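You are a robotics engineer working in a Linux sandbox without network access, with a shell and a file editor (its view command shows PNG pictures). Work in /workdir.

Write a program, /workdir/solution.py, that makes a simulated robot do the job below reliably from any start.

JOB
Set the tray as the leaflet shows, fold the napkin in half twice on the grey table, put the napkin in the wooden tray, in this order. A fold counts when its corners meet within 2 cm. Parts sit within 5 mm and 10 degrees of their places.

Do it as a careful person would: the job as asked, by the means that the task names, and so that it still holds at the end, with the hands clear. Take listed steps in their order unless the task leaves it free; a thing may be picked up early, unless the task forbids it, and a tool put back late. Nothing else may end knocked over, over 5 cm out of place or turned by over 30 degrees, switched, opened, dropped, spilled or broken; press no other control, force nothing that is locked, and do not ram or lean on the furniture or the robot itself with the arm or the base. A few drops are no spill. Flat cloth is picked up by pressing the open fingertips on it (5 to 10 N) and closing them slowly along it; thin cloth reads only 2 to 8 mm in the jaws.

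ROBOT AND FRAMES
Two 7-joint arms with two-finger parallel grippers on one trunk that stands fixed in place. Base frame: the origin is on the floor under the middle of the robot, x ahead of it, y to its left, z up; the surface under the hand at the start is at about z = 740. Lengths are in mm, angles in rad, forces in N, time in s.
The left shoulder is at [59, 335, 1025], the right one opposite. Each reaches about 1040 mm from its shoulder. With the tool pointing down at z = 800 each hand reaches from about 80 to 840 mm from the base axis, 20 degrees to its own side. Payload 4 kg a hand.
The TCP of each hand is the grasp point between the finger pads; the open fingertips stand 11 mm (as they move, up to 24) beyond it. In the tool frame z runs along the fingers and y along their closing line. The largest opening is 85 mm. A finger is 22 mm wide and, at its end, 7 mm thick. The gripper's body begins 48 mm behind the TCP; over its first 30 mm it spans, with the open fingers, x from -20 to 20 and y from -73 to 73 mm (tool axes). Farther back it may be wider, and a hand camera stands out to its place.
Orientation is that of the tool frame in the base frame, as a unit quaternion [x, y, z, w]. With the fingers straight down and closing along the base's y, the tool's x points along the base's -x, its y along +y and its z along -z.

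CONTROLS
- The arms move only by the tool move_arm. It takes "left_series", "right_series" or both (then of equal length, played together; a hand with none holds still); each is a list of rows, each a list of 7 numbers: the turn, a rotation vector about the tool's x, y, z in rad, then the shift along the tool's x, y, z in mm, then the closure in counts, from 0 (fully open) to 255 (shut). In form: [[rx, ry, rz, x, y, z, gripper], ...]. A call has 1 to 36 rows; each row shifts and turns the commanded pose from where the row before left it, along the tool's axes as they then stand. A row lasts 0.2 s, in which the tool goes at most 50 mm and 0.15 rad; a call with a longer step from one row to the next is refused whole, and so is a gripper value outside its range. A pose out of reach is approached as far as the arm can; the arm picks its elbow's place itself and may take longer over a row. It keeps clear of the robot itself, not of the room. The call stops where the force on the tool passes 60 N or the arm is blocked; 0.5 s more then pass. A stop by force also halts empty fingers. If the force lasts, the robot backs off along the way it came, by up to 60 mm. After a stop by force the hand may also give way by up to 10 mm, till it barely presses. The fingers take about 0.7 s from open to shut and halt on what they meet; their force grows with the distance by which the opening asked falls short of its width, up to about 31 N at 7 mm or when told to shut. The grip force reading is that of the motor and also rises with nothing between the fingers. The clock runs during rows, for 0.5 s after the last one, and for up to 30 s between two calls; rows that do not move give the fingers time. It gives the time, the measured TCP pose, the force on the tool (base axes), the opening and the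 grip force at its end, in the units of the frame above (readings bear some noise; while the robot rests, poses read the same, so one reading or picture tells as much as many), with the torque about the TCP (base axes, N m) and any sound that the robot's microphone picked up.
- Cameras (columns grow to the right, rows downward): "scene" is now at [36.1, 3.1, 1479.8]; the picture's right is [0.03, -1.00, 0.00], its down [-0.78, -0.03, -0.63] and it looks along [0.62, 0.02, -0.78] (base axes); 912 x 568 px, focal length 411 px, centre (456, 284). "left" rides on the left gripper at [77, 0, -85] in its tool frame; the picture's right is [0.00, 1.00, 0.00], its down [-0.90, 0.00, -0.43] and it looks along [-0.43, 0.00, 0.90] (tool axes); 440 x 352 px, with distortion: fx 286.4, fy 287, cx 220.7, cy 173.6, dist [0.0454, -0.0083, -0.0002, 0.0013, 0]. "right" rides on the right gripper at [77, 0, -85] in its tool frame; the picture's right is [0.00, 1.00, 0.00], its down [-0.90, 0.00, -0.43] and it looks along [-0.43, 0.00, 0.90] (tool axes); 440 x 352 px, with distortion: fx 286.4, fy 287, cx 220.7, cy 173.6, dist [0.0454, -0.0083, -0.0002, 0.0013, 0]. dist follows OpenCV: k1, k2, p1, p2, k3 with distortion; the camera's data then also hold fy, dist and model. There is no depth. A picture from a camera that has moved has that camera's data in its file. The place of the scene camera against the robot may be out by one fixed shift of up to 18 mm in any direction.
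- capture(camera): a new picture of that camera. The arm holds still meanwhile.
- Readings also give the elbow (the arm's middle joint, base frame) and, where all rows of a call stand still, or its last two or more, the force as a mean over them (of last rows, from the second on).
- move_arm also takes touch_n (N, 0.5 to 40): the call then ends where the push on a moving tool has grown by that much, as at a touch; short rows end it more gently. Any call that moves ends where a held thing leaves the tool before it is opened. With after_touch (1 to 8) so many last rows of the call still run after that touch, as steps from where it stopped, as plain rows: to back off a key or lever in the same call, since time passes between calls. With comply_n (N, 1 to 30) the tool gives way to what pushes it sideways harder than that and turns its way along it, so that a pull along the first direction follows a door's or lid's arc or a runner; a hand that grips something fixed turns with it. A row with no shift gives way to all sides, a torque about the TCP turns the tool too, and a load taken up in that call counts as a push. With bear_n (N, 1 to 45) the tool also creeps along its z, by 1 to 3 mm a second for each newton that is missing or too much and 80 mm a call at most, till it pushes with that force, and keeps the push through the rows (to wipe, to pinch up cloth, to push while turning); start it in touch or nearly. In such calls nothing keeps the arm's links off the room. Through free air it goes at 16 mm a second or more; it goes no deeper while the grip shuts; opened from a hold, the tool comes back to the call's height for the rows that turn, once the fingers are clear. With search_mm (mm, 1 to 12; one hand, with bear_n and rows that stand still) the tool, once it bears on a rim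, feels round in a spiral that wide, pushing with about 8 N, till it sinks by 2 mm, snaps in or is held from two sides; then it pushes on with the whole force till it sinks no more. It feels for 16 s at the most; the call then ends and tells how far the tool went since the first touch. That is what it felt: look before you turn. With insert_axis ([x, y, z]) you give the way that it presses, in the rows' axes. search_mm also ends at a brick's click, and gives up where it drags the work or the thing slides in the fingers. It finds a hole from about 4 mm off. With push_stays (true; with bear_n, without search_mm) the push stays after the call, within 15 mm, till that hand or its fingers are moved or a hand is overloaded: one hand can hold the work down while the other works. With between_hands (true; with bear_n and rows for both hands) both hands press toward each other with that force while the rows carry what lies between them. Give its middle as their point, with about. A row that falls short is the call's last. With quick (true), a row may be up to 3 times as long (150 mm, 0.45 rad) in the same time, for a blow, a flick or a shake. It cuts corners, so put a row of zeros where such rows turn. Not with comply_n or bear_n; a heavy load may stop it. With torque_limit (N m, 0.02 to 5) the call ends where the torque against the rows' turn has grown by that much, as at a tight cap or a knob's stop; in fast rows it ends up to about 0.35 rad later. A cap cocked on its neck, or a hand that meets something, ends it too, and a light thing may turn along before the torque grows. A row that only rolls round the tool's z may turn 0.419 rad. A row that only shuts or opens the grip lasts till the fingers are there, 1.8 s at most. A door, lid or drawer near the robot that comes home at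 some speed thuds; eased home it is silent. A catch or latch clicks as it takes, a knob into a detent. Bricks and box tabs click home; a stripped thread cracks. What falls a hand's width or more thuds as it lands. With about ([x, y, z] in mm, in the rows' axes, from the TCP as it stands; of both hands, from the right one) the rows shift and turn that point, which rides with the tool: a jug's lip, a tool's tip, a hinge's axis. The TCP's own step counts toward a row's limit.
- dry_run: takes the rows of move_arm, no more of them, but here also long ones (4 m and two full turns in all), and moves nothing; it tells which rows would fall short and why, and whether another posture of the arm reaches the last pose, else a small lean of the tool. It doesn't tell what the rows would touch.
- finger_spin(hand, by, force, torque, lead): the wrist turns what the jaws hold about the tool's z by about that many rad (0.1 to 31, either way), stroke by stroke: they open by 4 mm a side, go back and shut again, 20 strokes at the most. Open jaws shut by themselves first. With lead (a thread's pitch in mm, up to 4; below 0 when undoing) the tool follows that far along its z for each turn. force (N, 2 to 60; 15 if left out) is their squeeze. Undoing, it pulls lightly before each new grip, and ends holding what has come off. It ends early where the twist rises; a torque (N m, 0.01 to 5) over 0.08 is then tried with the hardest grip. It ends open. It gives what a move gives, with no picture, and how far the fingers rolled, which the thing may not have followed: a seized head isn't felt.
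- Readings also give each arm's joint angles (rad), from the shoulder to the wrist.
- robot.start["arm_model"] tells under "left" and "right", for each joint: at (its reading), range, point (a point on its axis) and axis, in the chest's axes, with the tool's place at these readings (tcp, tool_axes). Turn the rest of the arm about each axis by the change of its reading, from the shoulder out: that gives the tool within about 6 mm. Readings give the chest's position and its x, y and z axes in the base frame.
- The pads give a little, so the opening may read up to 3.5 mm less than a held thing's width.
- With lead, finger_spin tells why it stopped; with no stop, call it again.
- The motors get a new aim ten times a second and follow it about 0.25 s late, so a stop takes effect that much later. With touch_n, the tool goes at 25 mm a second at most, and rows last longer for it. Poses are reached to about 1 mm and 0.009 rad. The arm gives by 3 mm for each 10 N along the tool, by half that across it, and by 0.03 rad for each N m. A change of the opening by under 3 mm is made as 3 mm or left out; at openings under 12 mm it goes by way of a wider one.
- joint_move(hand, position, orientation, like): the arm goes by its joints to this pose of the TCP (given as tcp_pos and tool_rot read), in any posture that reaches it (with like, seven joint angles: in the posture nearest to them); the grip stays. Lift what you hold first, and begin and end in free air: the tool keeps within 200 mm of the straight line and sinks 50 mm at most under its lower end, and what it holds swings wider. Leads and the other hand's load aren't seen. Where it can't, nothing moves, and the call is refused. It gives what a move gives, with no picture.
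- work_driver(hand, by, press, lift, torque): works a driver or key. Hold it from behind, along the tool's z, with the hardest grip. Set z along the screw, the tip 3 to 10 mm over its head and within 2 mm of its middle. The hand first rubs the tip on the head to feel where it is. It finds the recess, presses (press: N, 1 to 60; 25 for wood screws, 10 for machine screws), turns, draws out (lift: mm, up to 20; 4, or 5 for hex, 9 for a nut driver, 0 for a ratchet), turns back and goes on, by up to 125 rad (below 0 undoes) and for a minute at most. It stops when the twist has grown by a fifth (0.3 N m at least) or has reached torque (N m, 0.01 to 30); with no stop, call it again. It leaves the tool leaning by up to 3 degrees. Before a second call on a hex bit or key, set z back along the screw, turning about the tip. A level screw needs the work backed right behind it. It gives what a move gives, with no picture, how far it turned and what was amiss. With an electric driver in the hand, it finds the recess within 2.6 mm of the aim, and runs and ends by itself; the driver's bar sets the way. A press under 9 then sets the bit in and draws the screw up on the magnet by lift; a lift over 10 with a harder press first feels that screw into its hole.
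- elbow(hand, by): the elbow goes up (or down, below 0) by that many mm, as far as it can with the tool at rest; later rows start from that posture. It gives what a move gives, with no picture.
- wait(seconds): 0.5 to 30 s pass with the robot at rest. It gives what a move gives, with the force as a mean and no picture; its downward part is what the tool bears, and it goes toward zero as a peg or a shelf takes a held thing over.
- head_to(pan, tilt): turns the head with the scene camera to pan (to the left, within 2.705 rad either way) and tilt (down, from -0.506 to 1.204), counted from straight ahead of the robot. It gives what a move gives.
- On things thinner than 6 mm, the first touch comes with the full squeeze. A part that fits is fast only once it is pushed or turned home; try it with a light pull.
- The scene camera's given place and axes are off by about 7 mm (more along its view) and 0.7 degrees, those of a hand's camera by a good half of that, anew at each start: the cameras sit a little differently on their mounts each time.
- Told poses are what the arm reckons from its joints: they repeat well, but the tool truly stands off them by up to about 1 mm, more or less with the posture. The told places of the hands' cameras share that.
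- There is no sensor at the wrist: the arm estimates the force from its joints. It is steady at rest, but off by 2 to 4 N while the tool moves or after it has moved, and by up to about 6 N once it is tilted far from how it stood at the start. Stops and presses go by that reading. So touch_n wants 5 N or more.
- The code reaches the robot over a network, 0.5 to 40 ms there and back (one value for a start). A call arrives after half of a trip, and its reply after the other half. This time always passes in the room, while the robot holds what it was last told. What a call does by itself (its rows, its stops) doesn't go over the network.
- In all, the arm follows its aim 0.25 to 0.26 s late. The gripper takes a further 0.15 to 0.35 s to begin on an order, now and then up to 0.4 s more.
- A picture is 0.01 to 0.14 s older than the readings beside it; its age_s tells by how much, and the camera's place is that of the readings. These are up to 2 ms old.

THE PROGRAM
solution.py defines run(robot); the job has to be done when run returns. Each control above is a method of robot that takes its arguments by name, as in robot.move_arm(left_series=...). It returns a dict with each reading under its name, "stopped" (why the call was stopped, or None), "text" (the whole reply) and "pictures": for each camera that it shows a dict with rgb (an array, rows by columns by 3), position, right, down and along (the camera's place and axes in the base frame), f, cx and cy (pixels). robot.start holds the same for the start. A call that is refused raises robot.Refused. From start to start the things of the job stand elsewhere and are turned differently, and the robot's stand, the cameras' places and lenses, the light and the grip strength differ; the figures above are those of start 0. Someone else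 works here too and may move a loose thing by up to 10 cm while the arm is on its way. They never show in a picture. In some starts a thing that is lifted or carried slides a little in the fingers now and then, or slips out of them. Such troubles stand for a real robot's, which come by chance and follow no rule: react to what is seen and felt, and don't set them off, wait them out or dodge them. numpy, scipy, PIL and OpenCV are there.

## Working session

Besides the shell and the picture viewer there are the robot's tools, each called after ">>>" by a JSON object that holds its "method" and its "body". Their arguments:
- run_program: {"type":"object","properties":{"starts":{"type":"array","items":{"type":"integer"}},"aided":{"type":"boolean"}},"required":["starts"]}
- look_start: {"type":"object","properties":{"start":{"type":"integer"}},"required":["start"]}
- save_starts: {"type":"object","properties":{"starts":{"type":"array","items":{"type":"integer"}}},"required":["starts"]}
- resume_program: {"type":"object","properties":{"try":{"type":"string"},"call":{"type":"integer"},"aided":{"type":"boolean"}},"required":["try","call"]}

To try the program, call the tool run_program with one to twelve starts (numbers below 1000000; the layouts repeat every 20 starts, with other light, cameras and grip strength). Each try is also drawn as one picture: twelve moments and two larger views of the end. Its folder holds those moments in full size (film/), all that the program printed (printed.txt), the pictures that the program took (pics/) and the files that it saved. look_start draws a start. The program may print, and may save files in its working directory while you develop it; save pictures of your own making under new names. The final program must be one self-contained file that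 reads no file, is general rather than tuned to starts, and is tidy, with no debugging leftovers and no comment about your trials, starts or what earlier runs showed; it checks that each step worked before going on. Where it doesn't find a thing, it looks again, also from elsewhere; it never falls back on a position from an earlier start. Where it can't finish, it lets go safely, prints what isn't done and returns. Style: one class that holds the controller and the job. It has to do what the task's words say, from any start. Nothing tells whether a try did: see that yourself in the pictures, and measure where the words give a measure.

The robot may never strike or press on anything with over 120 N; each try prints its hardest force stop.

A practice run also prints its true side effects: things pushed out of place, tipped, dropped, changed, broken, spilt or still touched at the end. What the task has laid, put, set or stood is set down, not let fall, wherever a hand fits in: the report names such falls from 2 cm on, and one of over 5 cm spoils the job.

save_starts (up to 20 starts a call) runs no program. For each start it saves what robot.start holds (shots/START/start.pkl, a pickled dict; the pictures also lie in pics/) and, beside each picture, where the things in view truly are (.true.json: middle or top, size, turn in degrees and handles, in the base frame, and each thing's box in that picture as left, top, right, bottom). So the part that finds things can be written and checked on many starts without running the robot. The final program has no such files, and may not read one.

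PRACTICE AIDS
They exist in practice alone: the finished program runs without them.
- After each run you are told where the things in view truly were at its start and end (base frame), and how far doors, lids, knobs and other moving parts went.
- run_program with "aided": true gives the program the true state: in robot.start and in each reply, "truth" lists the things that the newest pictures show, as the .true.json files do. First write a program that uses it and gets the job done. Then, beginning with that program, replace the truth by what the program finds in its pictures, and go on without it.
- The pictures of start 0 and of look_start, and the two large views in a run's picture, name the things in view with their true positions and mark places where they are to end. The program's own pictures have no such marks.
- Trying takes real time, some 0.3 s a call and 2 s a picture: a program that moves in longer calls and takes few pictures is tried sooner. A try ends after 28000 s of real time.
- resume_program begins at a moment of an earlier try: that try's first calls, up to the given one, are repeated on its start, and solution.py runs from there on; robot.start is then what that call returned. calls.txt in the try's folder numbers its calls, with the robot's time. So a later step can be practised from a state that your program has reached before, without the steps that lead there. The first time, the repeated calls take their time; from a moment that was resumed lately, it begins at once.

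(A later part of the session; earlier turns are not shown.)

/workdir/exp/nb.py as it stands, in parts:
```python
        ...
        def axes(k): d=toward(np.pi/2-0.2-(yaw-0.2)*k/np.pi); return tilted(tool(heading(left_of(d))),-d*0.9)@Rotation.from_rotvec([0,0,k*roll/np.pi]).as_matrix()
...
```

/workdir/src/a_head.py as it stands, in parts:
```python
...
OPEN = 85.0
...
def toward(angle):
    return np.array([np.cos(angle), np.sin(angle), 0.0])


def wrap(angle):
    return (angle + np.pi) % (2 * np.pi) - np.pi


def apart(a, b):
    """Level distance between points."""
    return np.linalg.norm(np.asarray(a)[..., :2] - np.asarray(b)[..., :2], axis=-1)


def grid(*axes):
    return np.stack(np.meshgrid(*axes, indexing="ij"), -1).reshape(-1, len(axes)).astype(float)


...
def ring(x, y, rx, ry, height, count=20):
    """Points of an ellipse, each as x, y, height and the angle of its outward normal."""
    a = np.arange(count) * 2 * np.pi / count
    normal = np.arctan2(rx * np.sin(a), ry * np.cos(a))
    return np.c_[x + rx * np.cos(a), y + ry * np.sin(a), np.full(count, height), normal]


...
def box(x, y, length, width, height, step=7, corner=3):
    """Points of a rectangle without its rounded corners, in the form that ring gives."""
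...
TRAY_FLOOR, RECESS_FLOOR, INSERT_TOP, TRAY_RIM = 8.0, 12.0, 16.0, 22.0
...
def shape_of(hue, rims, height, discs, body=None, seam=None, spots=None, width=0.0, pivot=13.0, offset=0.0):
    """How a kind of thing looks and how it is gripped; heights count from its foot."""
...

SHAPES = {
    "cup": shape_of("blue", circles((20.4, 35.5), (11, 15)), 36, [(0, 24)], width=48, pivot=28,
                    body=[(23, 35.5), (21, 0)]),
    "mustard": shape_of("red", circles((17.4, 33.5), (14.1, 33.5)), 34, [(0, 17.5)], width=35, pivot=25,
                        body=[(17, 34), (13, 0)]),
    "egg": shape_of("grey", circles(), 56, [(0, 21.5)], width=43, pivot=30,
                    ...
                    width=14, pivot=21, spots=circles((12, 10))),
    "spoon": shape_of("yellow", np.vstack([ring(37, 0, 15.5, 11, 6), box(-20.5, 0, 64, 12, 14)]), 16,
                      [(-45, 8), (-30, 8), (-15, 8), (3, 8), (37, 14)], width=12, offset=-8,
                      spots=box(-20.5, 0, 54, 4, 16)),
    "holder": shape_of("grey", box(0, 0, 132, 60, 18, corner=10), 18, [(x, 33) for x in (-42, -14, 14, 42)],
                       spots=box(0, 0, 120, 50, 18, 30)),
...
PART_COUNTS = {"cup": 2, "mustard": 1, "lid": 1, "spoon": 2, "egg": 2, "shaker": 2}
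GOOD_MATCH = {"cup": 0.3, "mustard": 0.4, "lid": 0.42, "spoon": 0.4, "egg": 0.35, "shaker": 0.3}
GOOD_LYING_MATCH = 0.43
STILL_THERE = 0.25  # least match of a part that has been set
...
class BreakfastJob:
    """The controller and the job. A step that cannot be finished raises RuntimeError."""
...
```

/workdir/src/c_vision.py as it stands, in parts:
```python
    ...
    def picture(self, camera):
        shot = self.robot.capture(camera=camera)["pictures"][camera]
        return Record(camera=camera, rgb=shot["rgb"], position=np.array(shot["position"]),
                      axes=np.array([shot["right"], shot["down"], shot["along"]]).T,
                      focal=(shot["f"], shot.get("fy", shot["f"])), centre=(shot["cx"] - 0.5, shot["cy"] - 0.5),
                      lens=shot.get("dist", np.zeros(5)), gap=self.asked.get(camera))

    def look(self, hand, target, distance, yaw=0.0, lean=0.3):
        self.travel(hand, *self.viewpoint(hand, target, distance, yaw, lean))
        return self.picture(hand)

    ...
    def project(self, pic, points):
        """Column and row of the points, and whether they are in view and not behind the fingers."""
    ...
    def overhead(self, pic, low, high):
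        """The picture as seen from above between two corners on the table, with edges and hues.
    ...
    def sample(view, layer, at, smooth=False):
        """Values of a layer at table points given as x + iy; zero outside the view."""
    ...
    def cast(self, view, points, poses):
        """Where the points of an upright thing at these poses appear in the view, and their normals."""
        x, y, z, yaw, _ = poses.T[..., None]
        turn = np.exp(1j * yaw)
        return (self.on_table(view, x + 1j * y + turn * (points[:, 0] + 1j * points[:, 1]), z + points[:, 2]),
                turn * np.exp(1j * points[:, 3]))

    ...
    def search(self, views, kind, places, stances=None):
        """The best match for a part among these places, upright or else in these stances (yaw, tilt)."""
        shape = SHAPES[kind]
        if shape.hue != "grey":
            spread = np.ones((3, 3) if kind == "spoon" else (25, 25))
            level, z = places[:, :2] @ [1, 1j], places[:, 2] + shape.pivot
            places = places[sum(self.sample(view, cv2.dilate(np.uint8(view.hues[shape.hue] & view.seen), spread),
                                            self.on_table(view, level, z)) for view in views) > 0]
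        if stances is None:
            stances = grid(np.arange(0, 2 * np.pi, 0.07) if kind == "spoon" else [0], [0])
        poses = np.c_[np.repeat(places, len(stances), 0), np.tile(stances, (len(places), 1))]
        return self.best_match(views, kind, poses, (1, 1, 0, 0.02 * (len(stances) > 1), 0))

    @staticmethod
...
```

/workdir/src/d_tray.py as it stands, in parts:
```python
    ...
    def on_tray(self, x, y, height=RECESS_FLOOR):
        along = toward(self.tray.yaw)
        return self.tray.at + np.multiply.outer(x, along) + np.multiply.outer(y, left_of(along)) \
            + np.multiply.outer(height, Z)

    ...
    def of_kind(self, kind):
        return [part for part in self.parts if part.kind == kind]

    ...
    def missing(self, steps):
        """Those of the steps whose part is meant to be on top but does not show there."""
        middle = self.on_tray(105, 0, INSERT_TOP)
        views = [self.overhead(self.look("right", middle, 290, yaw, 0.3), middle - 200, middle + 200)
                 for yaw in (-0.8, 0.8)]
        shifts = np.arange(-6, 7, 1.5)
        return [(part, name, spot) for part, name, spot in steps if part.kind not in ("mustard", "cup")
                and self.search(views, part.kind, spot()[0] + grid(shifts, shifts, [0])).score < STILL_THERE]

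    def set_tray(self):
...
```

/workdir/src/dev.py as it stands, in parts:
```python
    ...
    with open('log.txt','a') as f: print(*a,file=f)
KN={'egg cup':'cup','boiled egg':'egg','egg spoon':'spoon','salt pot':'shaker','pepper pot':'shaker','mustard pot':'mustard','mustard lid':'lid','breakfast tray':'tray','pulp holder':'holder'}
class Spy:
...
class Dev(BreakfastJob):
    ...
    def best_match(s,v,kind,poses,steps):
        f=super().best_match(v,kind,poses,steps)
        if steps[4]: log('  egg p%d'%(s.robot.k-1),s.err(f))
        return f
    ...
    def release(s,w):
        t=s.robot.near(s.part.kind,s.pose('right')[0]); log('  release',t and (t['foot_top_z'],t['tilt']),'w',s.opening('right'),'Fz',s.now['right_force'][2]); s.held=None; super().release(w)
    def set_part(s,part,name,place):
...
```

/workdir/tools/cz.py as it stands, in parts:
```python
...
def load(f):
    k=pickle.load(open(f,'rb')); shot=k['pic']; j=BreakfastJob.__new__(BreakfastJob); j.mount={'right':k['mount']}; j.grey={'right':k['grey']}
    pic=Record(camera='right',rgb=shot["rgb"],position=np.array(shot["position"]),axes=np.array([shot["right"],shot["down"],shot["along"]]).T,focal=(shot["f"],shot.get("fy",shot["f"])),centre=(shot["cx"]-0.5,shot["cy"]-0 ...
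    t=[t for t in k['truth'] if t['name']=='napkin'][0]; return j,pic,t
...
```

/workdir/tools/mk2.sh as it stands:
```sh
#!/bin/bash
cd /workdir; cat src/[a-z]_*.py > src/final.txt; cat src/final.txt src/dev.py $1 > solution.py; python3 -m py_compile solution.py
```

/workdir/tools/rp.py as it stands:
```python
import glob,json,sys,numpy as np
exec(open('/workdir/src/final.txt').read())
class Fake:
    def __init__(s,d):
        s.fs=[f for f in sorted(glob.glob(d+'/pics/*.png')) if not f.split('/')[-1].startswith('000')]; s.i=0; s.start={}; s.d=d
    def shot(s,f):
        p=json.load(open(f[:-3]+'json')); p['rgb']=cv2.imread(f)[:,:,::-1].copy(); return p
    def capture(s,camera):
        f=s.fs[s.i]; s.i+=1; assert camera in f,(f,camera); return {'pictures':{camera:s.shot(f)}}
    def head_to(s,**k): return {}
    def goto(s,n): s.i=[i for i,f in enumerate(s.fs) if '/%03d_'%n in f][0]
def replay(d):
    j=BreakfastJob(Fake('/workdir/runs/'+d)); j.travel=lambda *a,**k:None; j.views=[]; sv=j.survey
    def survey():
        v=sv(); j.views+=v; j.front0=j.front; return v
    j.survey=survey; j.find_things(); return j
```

View /workdir/view/a.png

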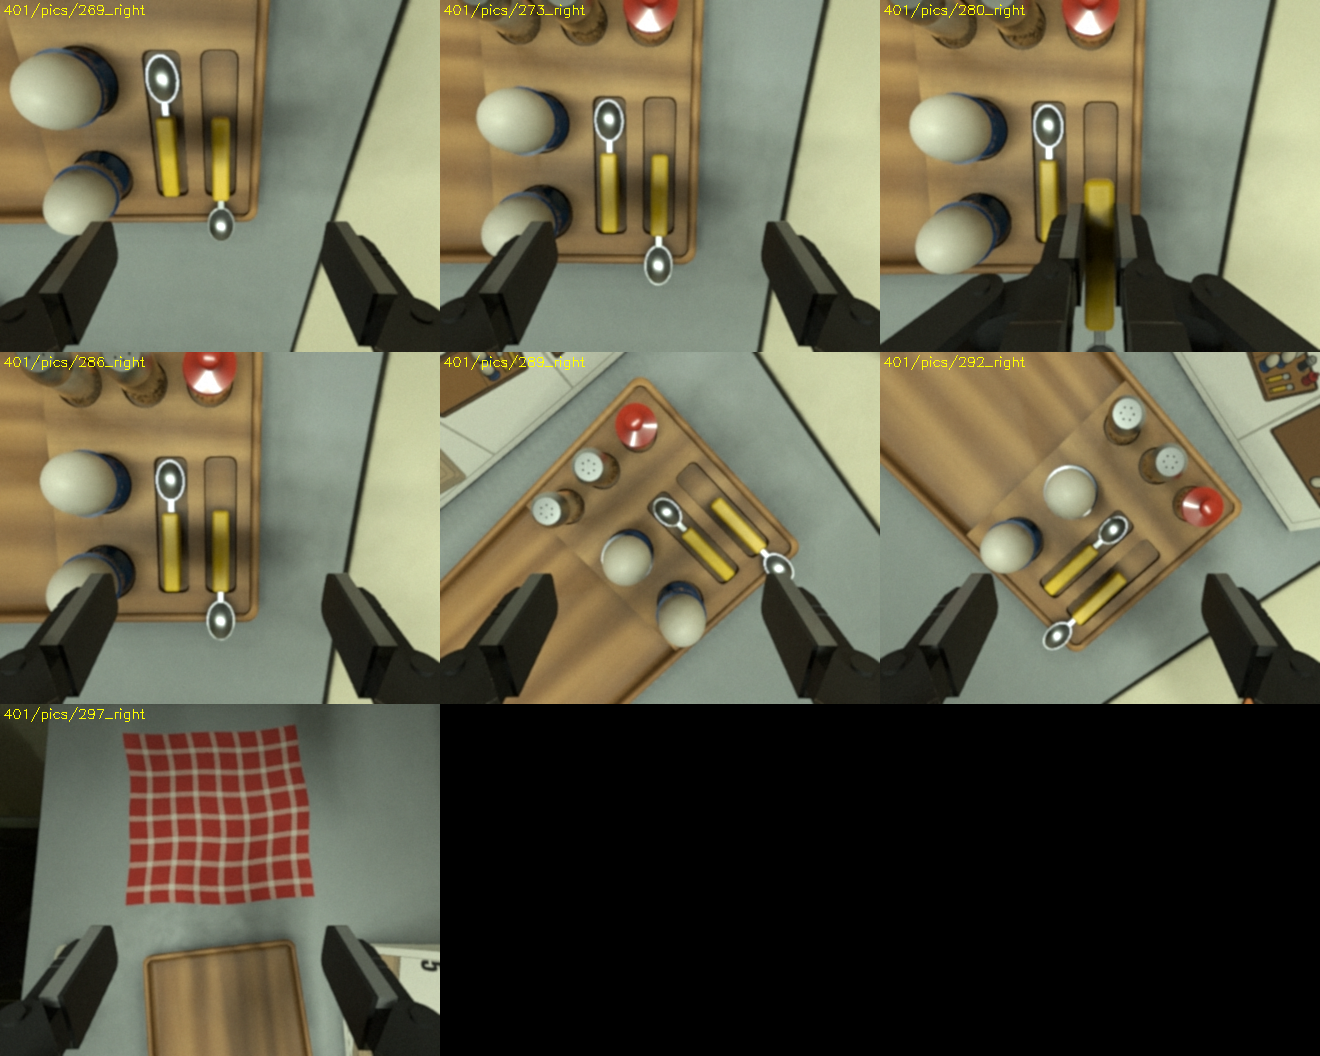

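```bash
cd /workdir; ls -d runs/*_start* | sed 's/_start.*//' | uniq -c | tail -22 | tr '\n' ' '; cat > /tmp/b.py <<'E'
exec(open('/workdir/tools/rp.py').read())
import pickle
SHAPES['bowl']=shape_of('grey',ring(37,0,15.5,11,6),8,[],spots=ring(37,0,8,5,5,8),pivot=6)
R=[]
def ev(j,views,pose):
    o=[]
    for flip in (0,1):
        p=np.array([*(pose[:3]-flip*41*toward(pose[3])),pose[3]+flip*np.pi,0])
        q=j.best_match(views,'spoon',p[None],(1,1,0,0.02,0)); P=np.array([[*q.at,q.yaw,0]])
        b=j.best_match(views,'bowl',P,(0.7,0.7,0,0,0))
        pts=np.vstack([ring(37,0,12,8,5,16),ring(37,0,6,4,4,8)]); c=[]; sn=[]
        for v in views:
            at=j.cast(v,pts,P)[0][0]; s=j.sample(v,v.seen,at); sn.append(s.mean())
            if s.all(): c.append(j.sample(v,v.light,at,True).std())
        o+=[q.score,b.score,np.mean(c) if c else np.nan,max(sn)]
    return o
for d in sorted(glob.glob('/workdir/runs/05[08]_*')):
    for f in sorted(glob.glob(d+'/p*.pkl')):
        k=pickle.load(open(f,'rb'))
        if k['camera']!='right' or not k['mount'].any() or k['gap']!=OPEN: continue
        T=[t for t in k['truth'] if t['name']=='egg spoon' and t['tilt']<10]
        if not T: continue
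        j=BreakfastJob(Record(start={},capture=lambda camera:{'pictures':{'right':k['pic']}})); j.mount['right']=k['mount']; j.grey['right']=k['grey']; pic=j.picture('right')
        for t in T:
            pose=np.array([*t['centre'][:2],t['foot_top_z'][0],np.radians(t['yaw']+90)]); col,row,seen=j.project(pic,pose[:3]+np.outer([-50,0,50],toward(pose[3])))
            dist=np.linalg.norm(pic.position-pose[:3])
            if not seen.all() or dist>330 or pic.axes[2,2]>-0.8: continue
            v=j.overhead(pic,pose[:3]-130,pose[:3]+130); R.append((f[14:],dist,pose[2],ev(j,[v],pose)))
pickle.dump(R,open('/tmp/sp.pkl','wb'))
A=np.array([r[3] for r in R]); print(len(A)); np.set_printoptions(precision=2,suppress=True)
for i,n in enumerate(('full','bowl','contrast')): print(n,np.nanpercentile(A[:,i],[0,1,5,50]),np.nanpercentile(A[:,4+i],[50,95,99,100]),'diff',np.nanpercentile(A[:,i]-A[:,4+i],[0,1,5,50]))
for r in sorted(R,key=lambda r:r[3][1]-r[3][5])[:8]: print(r[0],int(r[1]),r[2],np.array(r[3]))
j=replay('063_start401'); print(np.array(ev(j,j.views,np.array([310,-405,740,np.pi/2]))))
for n,pose in((246,[310,-405,740,np.pi/2]),*[(n,[560,-316,752,3.26]) for n in (269,273,286,289,292)]):
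    j.robot.goto(n); pose=np.array(pose); print(n,np.array(ev(j,[j.overhead(j.picture('right'),pose[:3]-130,pose[:3]+130)],pose)))
E
time python3 /tmp/b.py
```

```text
      6 runs/042       8 runs/043       4 runs/044       4 runs/045       8 runs/046       8 runs/047       8 runs/048       4 runs/049      12 runs/050       4 runs/051       9 runs/052       8 runs/053      12 runs/054      11 runs/055      12 runs/056      12 runs/057      12 runs/058      12 runs/059      12 runs/060       6 runs/061       8 runs/062      12 runs/063 381
full [0.   0.58 0.62 0.7 ] [0.41 0.63 0.68 0.7 ] diff [-0.47  0.02  0.09  0.3 ]
bowl [0.   0.42 0.56 0.69] [0.06 0.2  0.24 0.36] diff [-0.15  0.22  0.43  0.63]
contrast [0.26 0.28 0.31 0.37] [0.11 0.54 0.8  0.91] diff [-0.53 -0.41 -0.15  0.25]
058_start261/p018.pkl 301 740.0 [0.   0.    nan 0.   0.47 0.15  nan 0.25]
050_start223/p038.pkl 284 740.0 [0.   0.   0.29 1.   0.21 0.14 0.01 1.  ]
058_start261/p017.pkl 304 740.0 [0.53 0.31 0.4  1.   0.41 0.17 0.02 1.  ]
050_start221/p016.pkl 303 740.0 [0.58 0.38 0.38 1.   0.42 0.21 0.01 1.  ]
058_start255/p017.pkl 303 740.0 [0.58 0.43 0.46 1.   0.41 0.2  0.01 1.  ]
050_start228/p047.pkl 254 740.0 [0.64 0.51 0.45 1.   0.48 0.24 0.05 1.  ]
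050_start226/p021.pkl 296 740.0 [0.68 0.67 0.44 1.   0.54 0.36  nan 0.83]
058_start254/p016.pkl 281 740.0 [0.69 0.62 0.4  1.   0.51 0.29  nan 0.42]
[0.6  0.52 0.39 1.   0.57 0.12  nan 0.  ]
246 [0.64 0.65 0.3  1.   0.4  0.18 0.04 1.  ]
269 [0.5  0.74 0.36 1.   0.52 0.38 0.04 1.  ]
273 [0.54 0.66 0.37 1.   0.49 0.38 0.03 1.  ]
286 [0.57 0.68 0.37 1.   0.5  0.31 0.05 1.  ]
289 [0.59 0.51  nan 0.33 0.49 0.41 0.1  1.  ]
292 [0.62 0.67 0.35 1.   0.51 0.29 0.05 1.  ]
real	0m26.760s
user	0m24.154s
sys	0m2.661s
```

```bash
cd /workdir; python3 - <<'E'
def sub(p,a,b):
    s=open(p).read(); assert s.count(a)==1,(p,a,s.count(a)); open(p,'w').write(s.replace(a,b))
a,c,d='src/a_head.py','src/c_vision.py','src/d_tray.py'
sub(a,'''    "spoon": shape_of("yellow", np.vstack([ring(37, 0, 15.5, 11, 6), box(-20.5, 0, 64, 12, 14)]), 16,
                      [(-45, 8), (-30, 8), (-15, 8), (3, 8), (37, 14)], width=12, offset=-8,
                      spots=box(-20.5, 0, 54, 4, 16)),
''','''    "spoon": shape_of("yellow", np.vstack([ring(BOWL, 0, 15.5, 11, 6), box(HANDLE, 0, 64, 12, 14)]), 16,
                      [(-45, 8), (-30, 8), (-15, 8), (3, 8), (BOWL, 14)], width=12, offset=-8,
                      spots=box(HANDLE, 0, 54, 4, 16)),
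    "bowl": shape_of("grey", ring(BOWL, 0, 15.5, 11, 6), 8, [], spots=ring(BOWL, 0, 8, 5, 5, 8)),
''')
sub(a,'''SHAPES = {
''','''BOWL, HANDLE = 37.0, -20.5  # their middles along a spoon
SHAPES = {
''')
sub(a,'''GOOD_MATCH = {"cup": 0.3, "mustard": 0.4, "lid": 0.42, "spoon": 0.4, "egg": 0.35, "shaker": 0.3}''',
'''GOOD_MATCH = {"cup": 0.3, "mustard": 0.4, "lid": 0.42, "spoon": 0.4, "bowl": 0.35, "egg": 0.35, "shaker": 0.3}''')
sub(c,'''        return self.best_match(views, kind, poses, (1, 1, 0, 0.02 * (len(stances) > 1), 0))
''','''        found = self.best_match(views, kind, poses, (1, 1, 0, 0.02 * (len(stances) > 1), 0))
        return self.right_way_round(views, found) if kind == "spoon" and found.score else found

    def right_way_round(self, views, spoon):
        """The spoon, or its reverse on the same handle if the views show the bowl at the other end."""
        pose = [*spoon.at + 2 * HANDLE * toward(spoon.yaw), spoon.yaw + np.pi, 0]
        reverse = self.best_match(views, "spoon", np.array([pose]), (1, 1, 0, 0.02, 0))
        here, there = (self.best_match(views, "bowl", np.array([[*each.at, each.yaw, 0]]), (0.7, 0.7, 0, 0, 0)).score
                       for each in (spoon, reverse))
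        return reverse if there > max(here + 0.1, GOOD_MATCH["bowl"]) else spoon
''')
sub(d,'''        middle = self.on_tray(105, 0, INSERT_TOP)
        views = [self.overhead(self.look("right", middle, 290, yaw, 0.3), middle - 200, middle + 200)
                 for yaw in (-0.8, 0.8)]
        shifts = np.arange(-6, 7, 1.5)
        return [(part, name, spot) for part, name, spot in steps if part.kind not in ("mustard", "cup")
                and self.search(views, part.kind, spot()[0] + grid(shifts, shifts, [0])).score < STILL_THERE]
''','''        def shows(kind, at):
            found = self.search(views, kind, at + grid(shifts, shifts, [0]))
            return found.score > STILL_THERE and apart(found.at, at) < 15

        middle, shifts = self.on_tray(105, 0, INSERT_TOP), np.arange(-6, 7, 1.5)
        views = [self.overhead(self.look("right", middle, 290, yaw, 0.3), middle - 200, middle + 200)
                 for yaw in (-0.8, 0.8)]
        return [(part, name, spot) for part, name, spot in steps
                if part.kind not in ("mustard", "cup") and not shows(part.kind, spot()[0])]
''')
E
tools/mk2.sh; cp src/final.txt solution.py; cat > /tmp/a.py <<'E'
exec(open('/workdir/tools/rp.py').read())
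for d in sorted(glob.glob('/workdir/runs/063_*')):
    j=replay(d.split('/')[-1]); print(d[-3:],*['%s %d,%d %d s%.2f'%(p.kind,*p.at[:2].round(),np.degrees(wrap(p.yaw-np.pi/2)),p.score) for p in j.of_kind('spoon')],'|',*['%s%.2f'%(p.kind[:2],p.score) for p in j.parts if p.kind!='spoon'],'h%.2f'%j.holder.score)
    if d.endswith('401'):
      for n,at in((246,np.array([310,-446,740.])),(269,None),(273,None),(286,None),(289,None),(292,None)):
        j.robot.goto(n); pic=j.picture('right'); at=j.on_tray(158,-32.8) if at is None else at
        v=j.overhead(pic,at-110,at+110); sh=np.arange(-12,13,1.5); print(n,j.search([v],'spoon',at+grid(sh,sh,[0])).at)
E
time python3 /tmp/a.py; ls runs/063_start402/pics/*.png | wc -l
```

```text
400 spoon 472,-290 102 s0.69 spoon 494,-228 -85 s0.74 | sh0.46 sh0.58 cu0.80 cu0.75 mu0.64 li0.72 eg0.59 eg0.54 h0.84
401 spoon 369,-254 89 s0.70 spoon 310,-405 0 s0.60 | sh0.57 sh0.68 cu0.75 cu0.71 mu0.62 li0.76 eg0.71 eg0.57 h0.88
246 [ 311.4729666  -406.53966173  740.        ]
269 [ 556.01535777 -316.62621867  752.        ]
273 [ 558.88766098 -316.26107177  752.        ]
286 [ 561.28611284 -315.174063    752.        ]
289 [ 561.65961054 -316.20880389  752.        ]
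292 [ 561.4398401  -317.18273674  752.        ]
402 spoon 480,-280 -96 s0.73 spoon 498,-219 -89 s0.75 | sh0.53 sh0.69 cu0.85 cu0.77 mu0.67 li0.78 eg0.73 eg0.60 h0.85
403 spoon 396,-264 -90 s0.74 spoon 354,-215 80 s0.63 | sh0.61 sh0.58 cu0.73 cu0.72 mu0.57 li0.57 eg0.62 eg0.59 h0.69
404 spoon 355,-282 -90 s0.75 spoon 368,-225 -91 s0.79 | sh0.50 sh0.65 cu0.85 cu0.80 mu0.73 li0.78 eg0.73 eg0.61 h0.86
405 spoon 436,-166 -97 s0.78 spoon 446,-115 -90 s0.73 | sh0.57 sh0.69 cu0.78 cu0.80 mu0.62 li0.78 eg0.81 eg0.65 h0.81
406 spoon 322,-164 -82 s0.75 spoon 324,-382 171 s0.69 | sh0.71 sh0.61 cu0.80 cu0.78 mu0.63 li0.77 eg0.64 eg0.59 h0.83
407 spoon 517,-248 -90 s0.76 spoon 494,-194 -94 s0.75 | sh0.68 sh0.67 cu0.84 cu0.83 mu0.68 li0.77 eg0.57 eg0.59 h0.80
408 spoon 410,-164 -91 s0.70 spoon 346,-246 21 s0.63 | sh0.63 sh0.64 cu0.82 cu0.75 mu0.66 li0.71 eg0.57 eg0.55 h0.81
409 spoon 519,-206 -100 s0.78 spoon 494,-261 -92 s0.76 | sh0.61 sh0.62 cu0.85 cu0.79 mu0.63 li0.78 eg0.61 eg0.60 h0.87
410 spoon 324,-210 -95 s0.73 spoon 325,-264 -91 s0.66 | sh0.59 sh0.56 cu0.76 cu0.71 mu0.67 li0.71 eg0.59 eg0.56 h0.85
411 spoon 368,-217 -97 s0.72 spoon 399,-263 -93 s0.74 | sh0.45 sh0.69 cu0.80 cu0.75 mu0.66 li0.77 eg0.56 eg0.56 h0.81
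94
real	2m17.780s
user	2m15.059s
sys	0m12.234s
```

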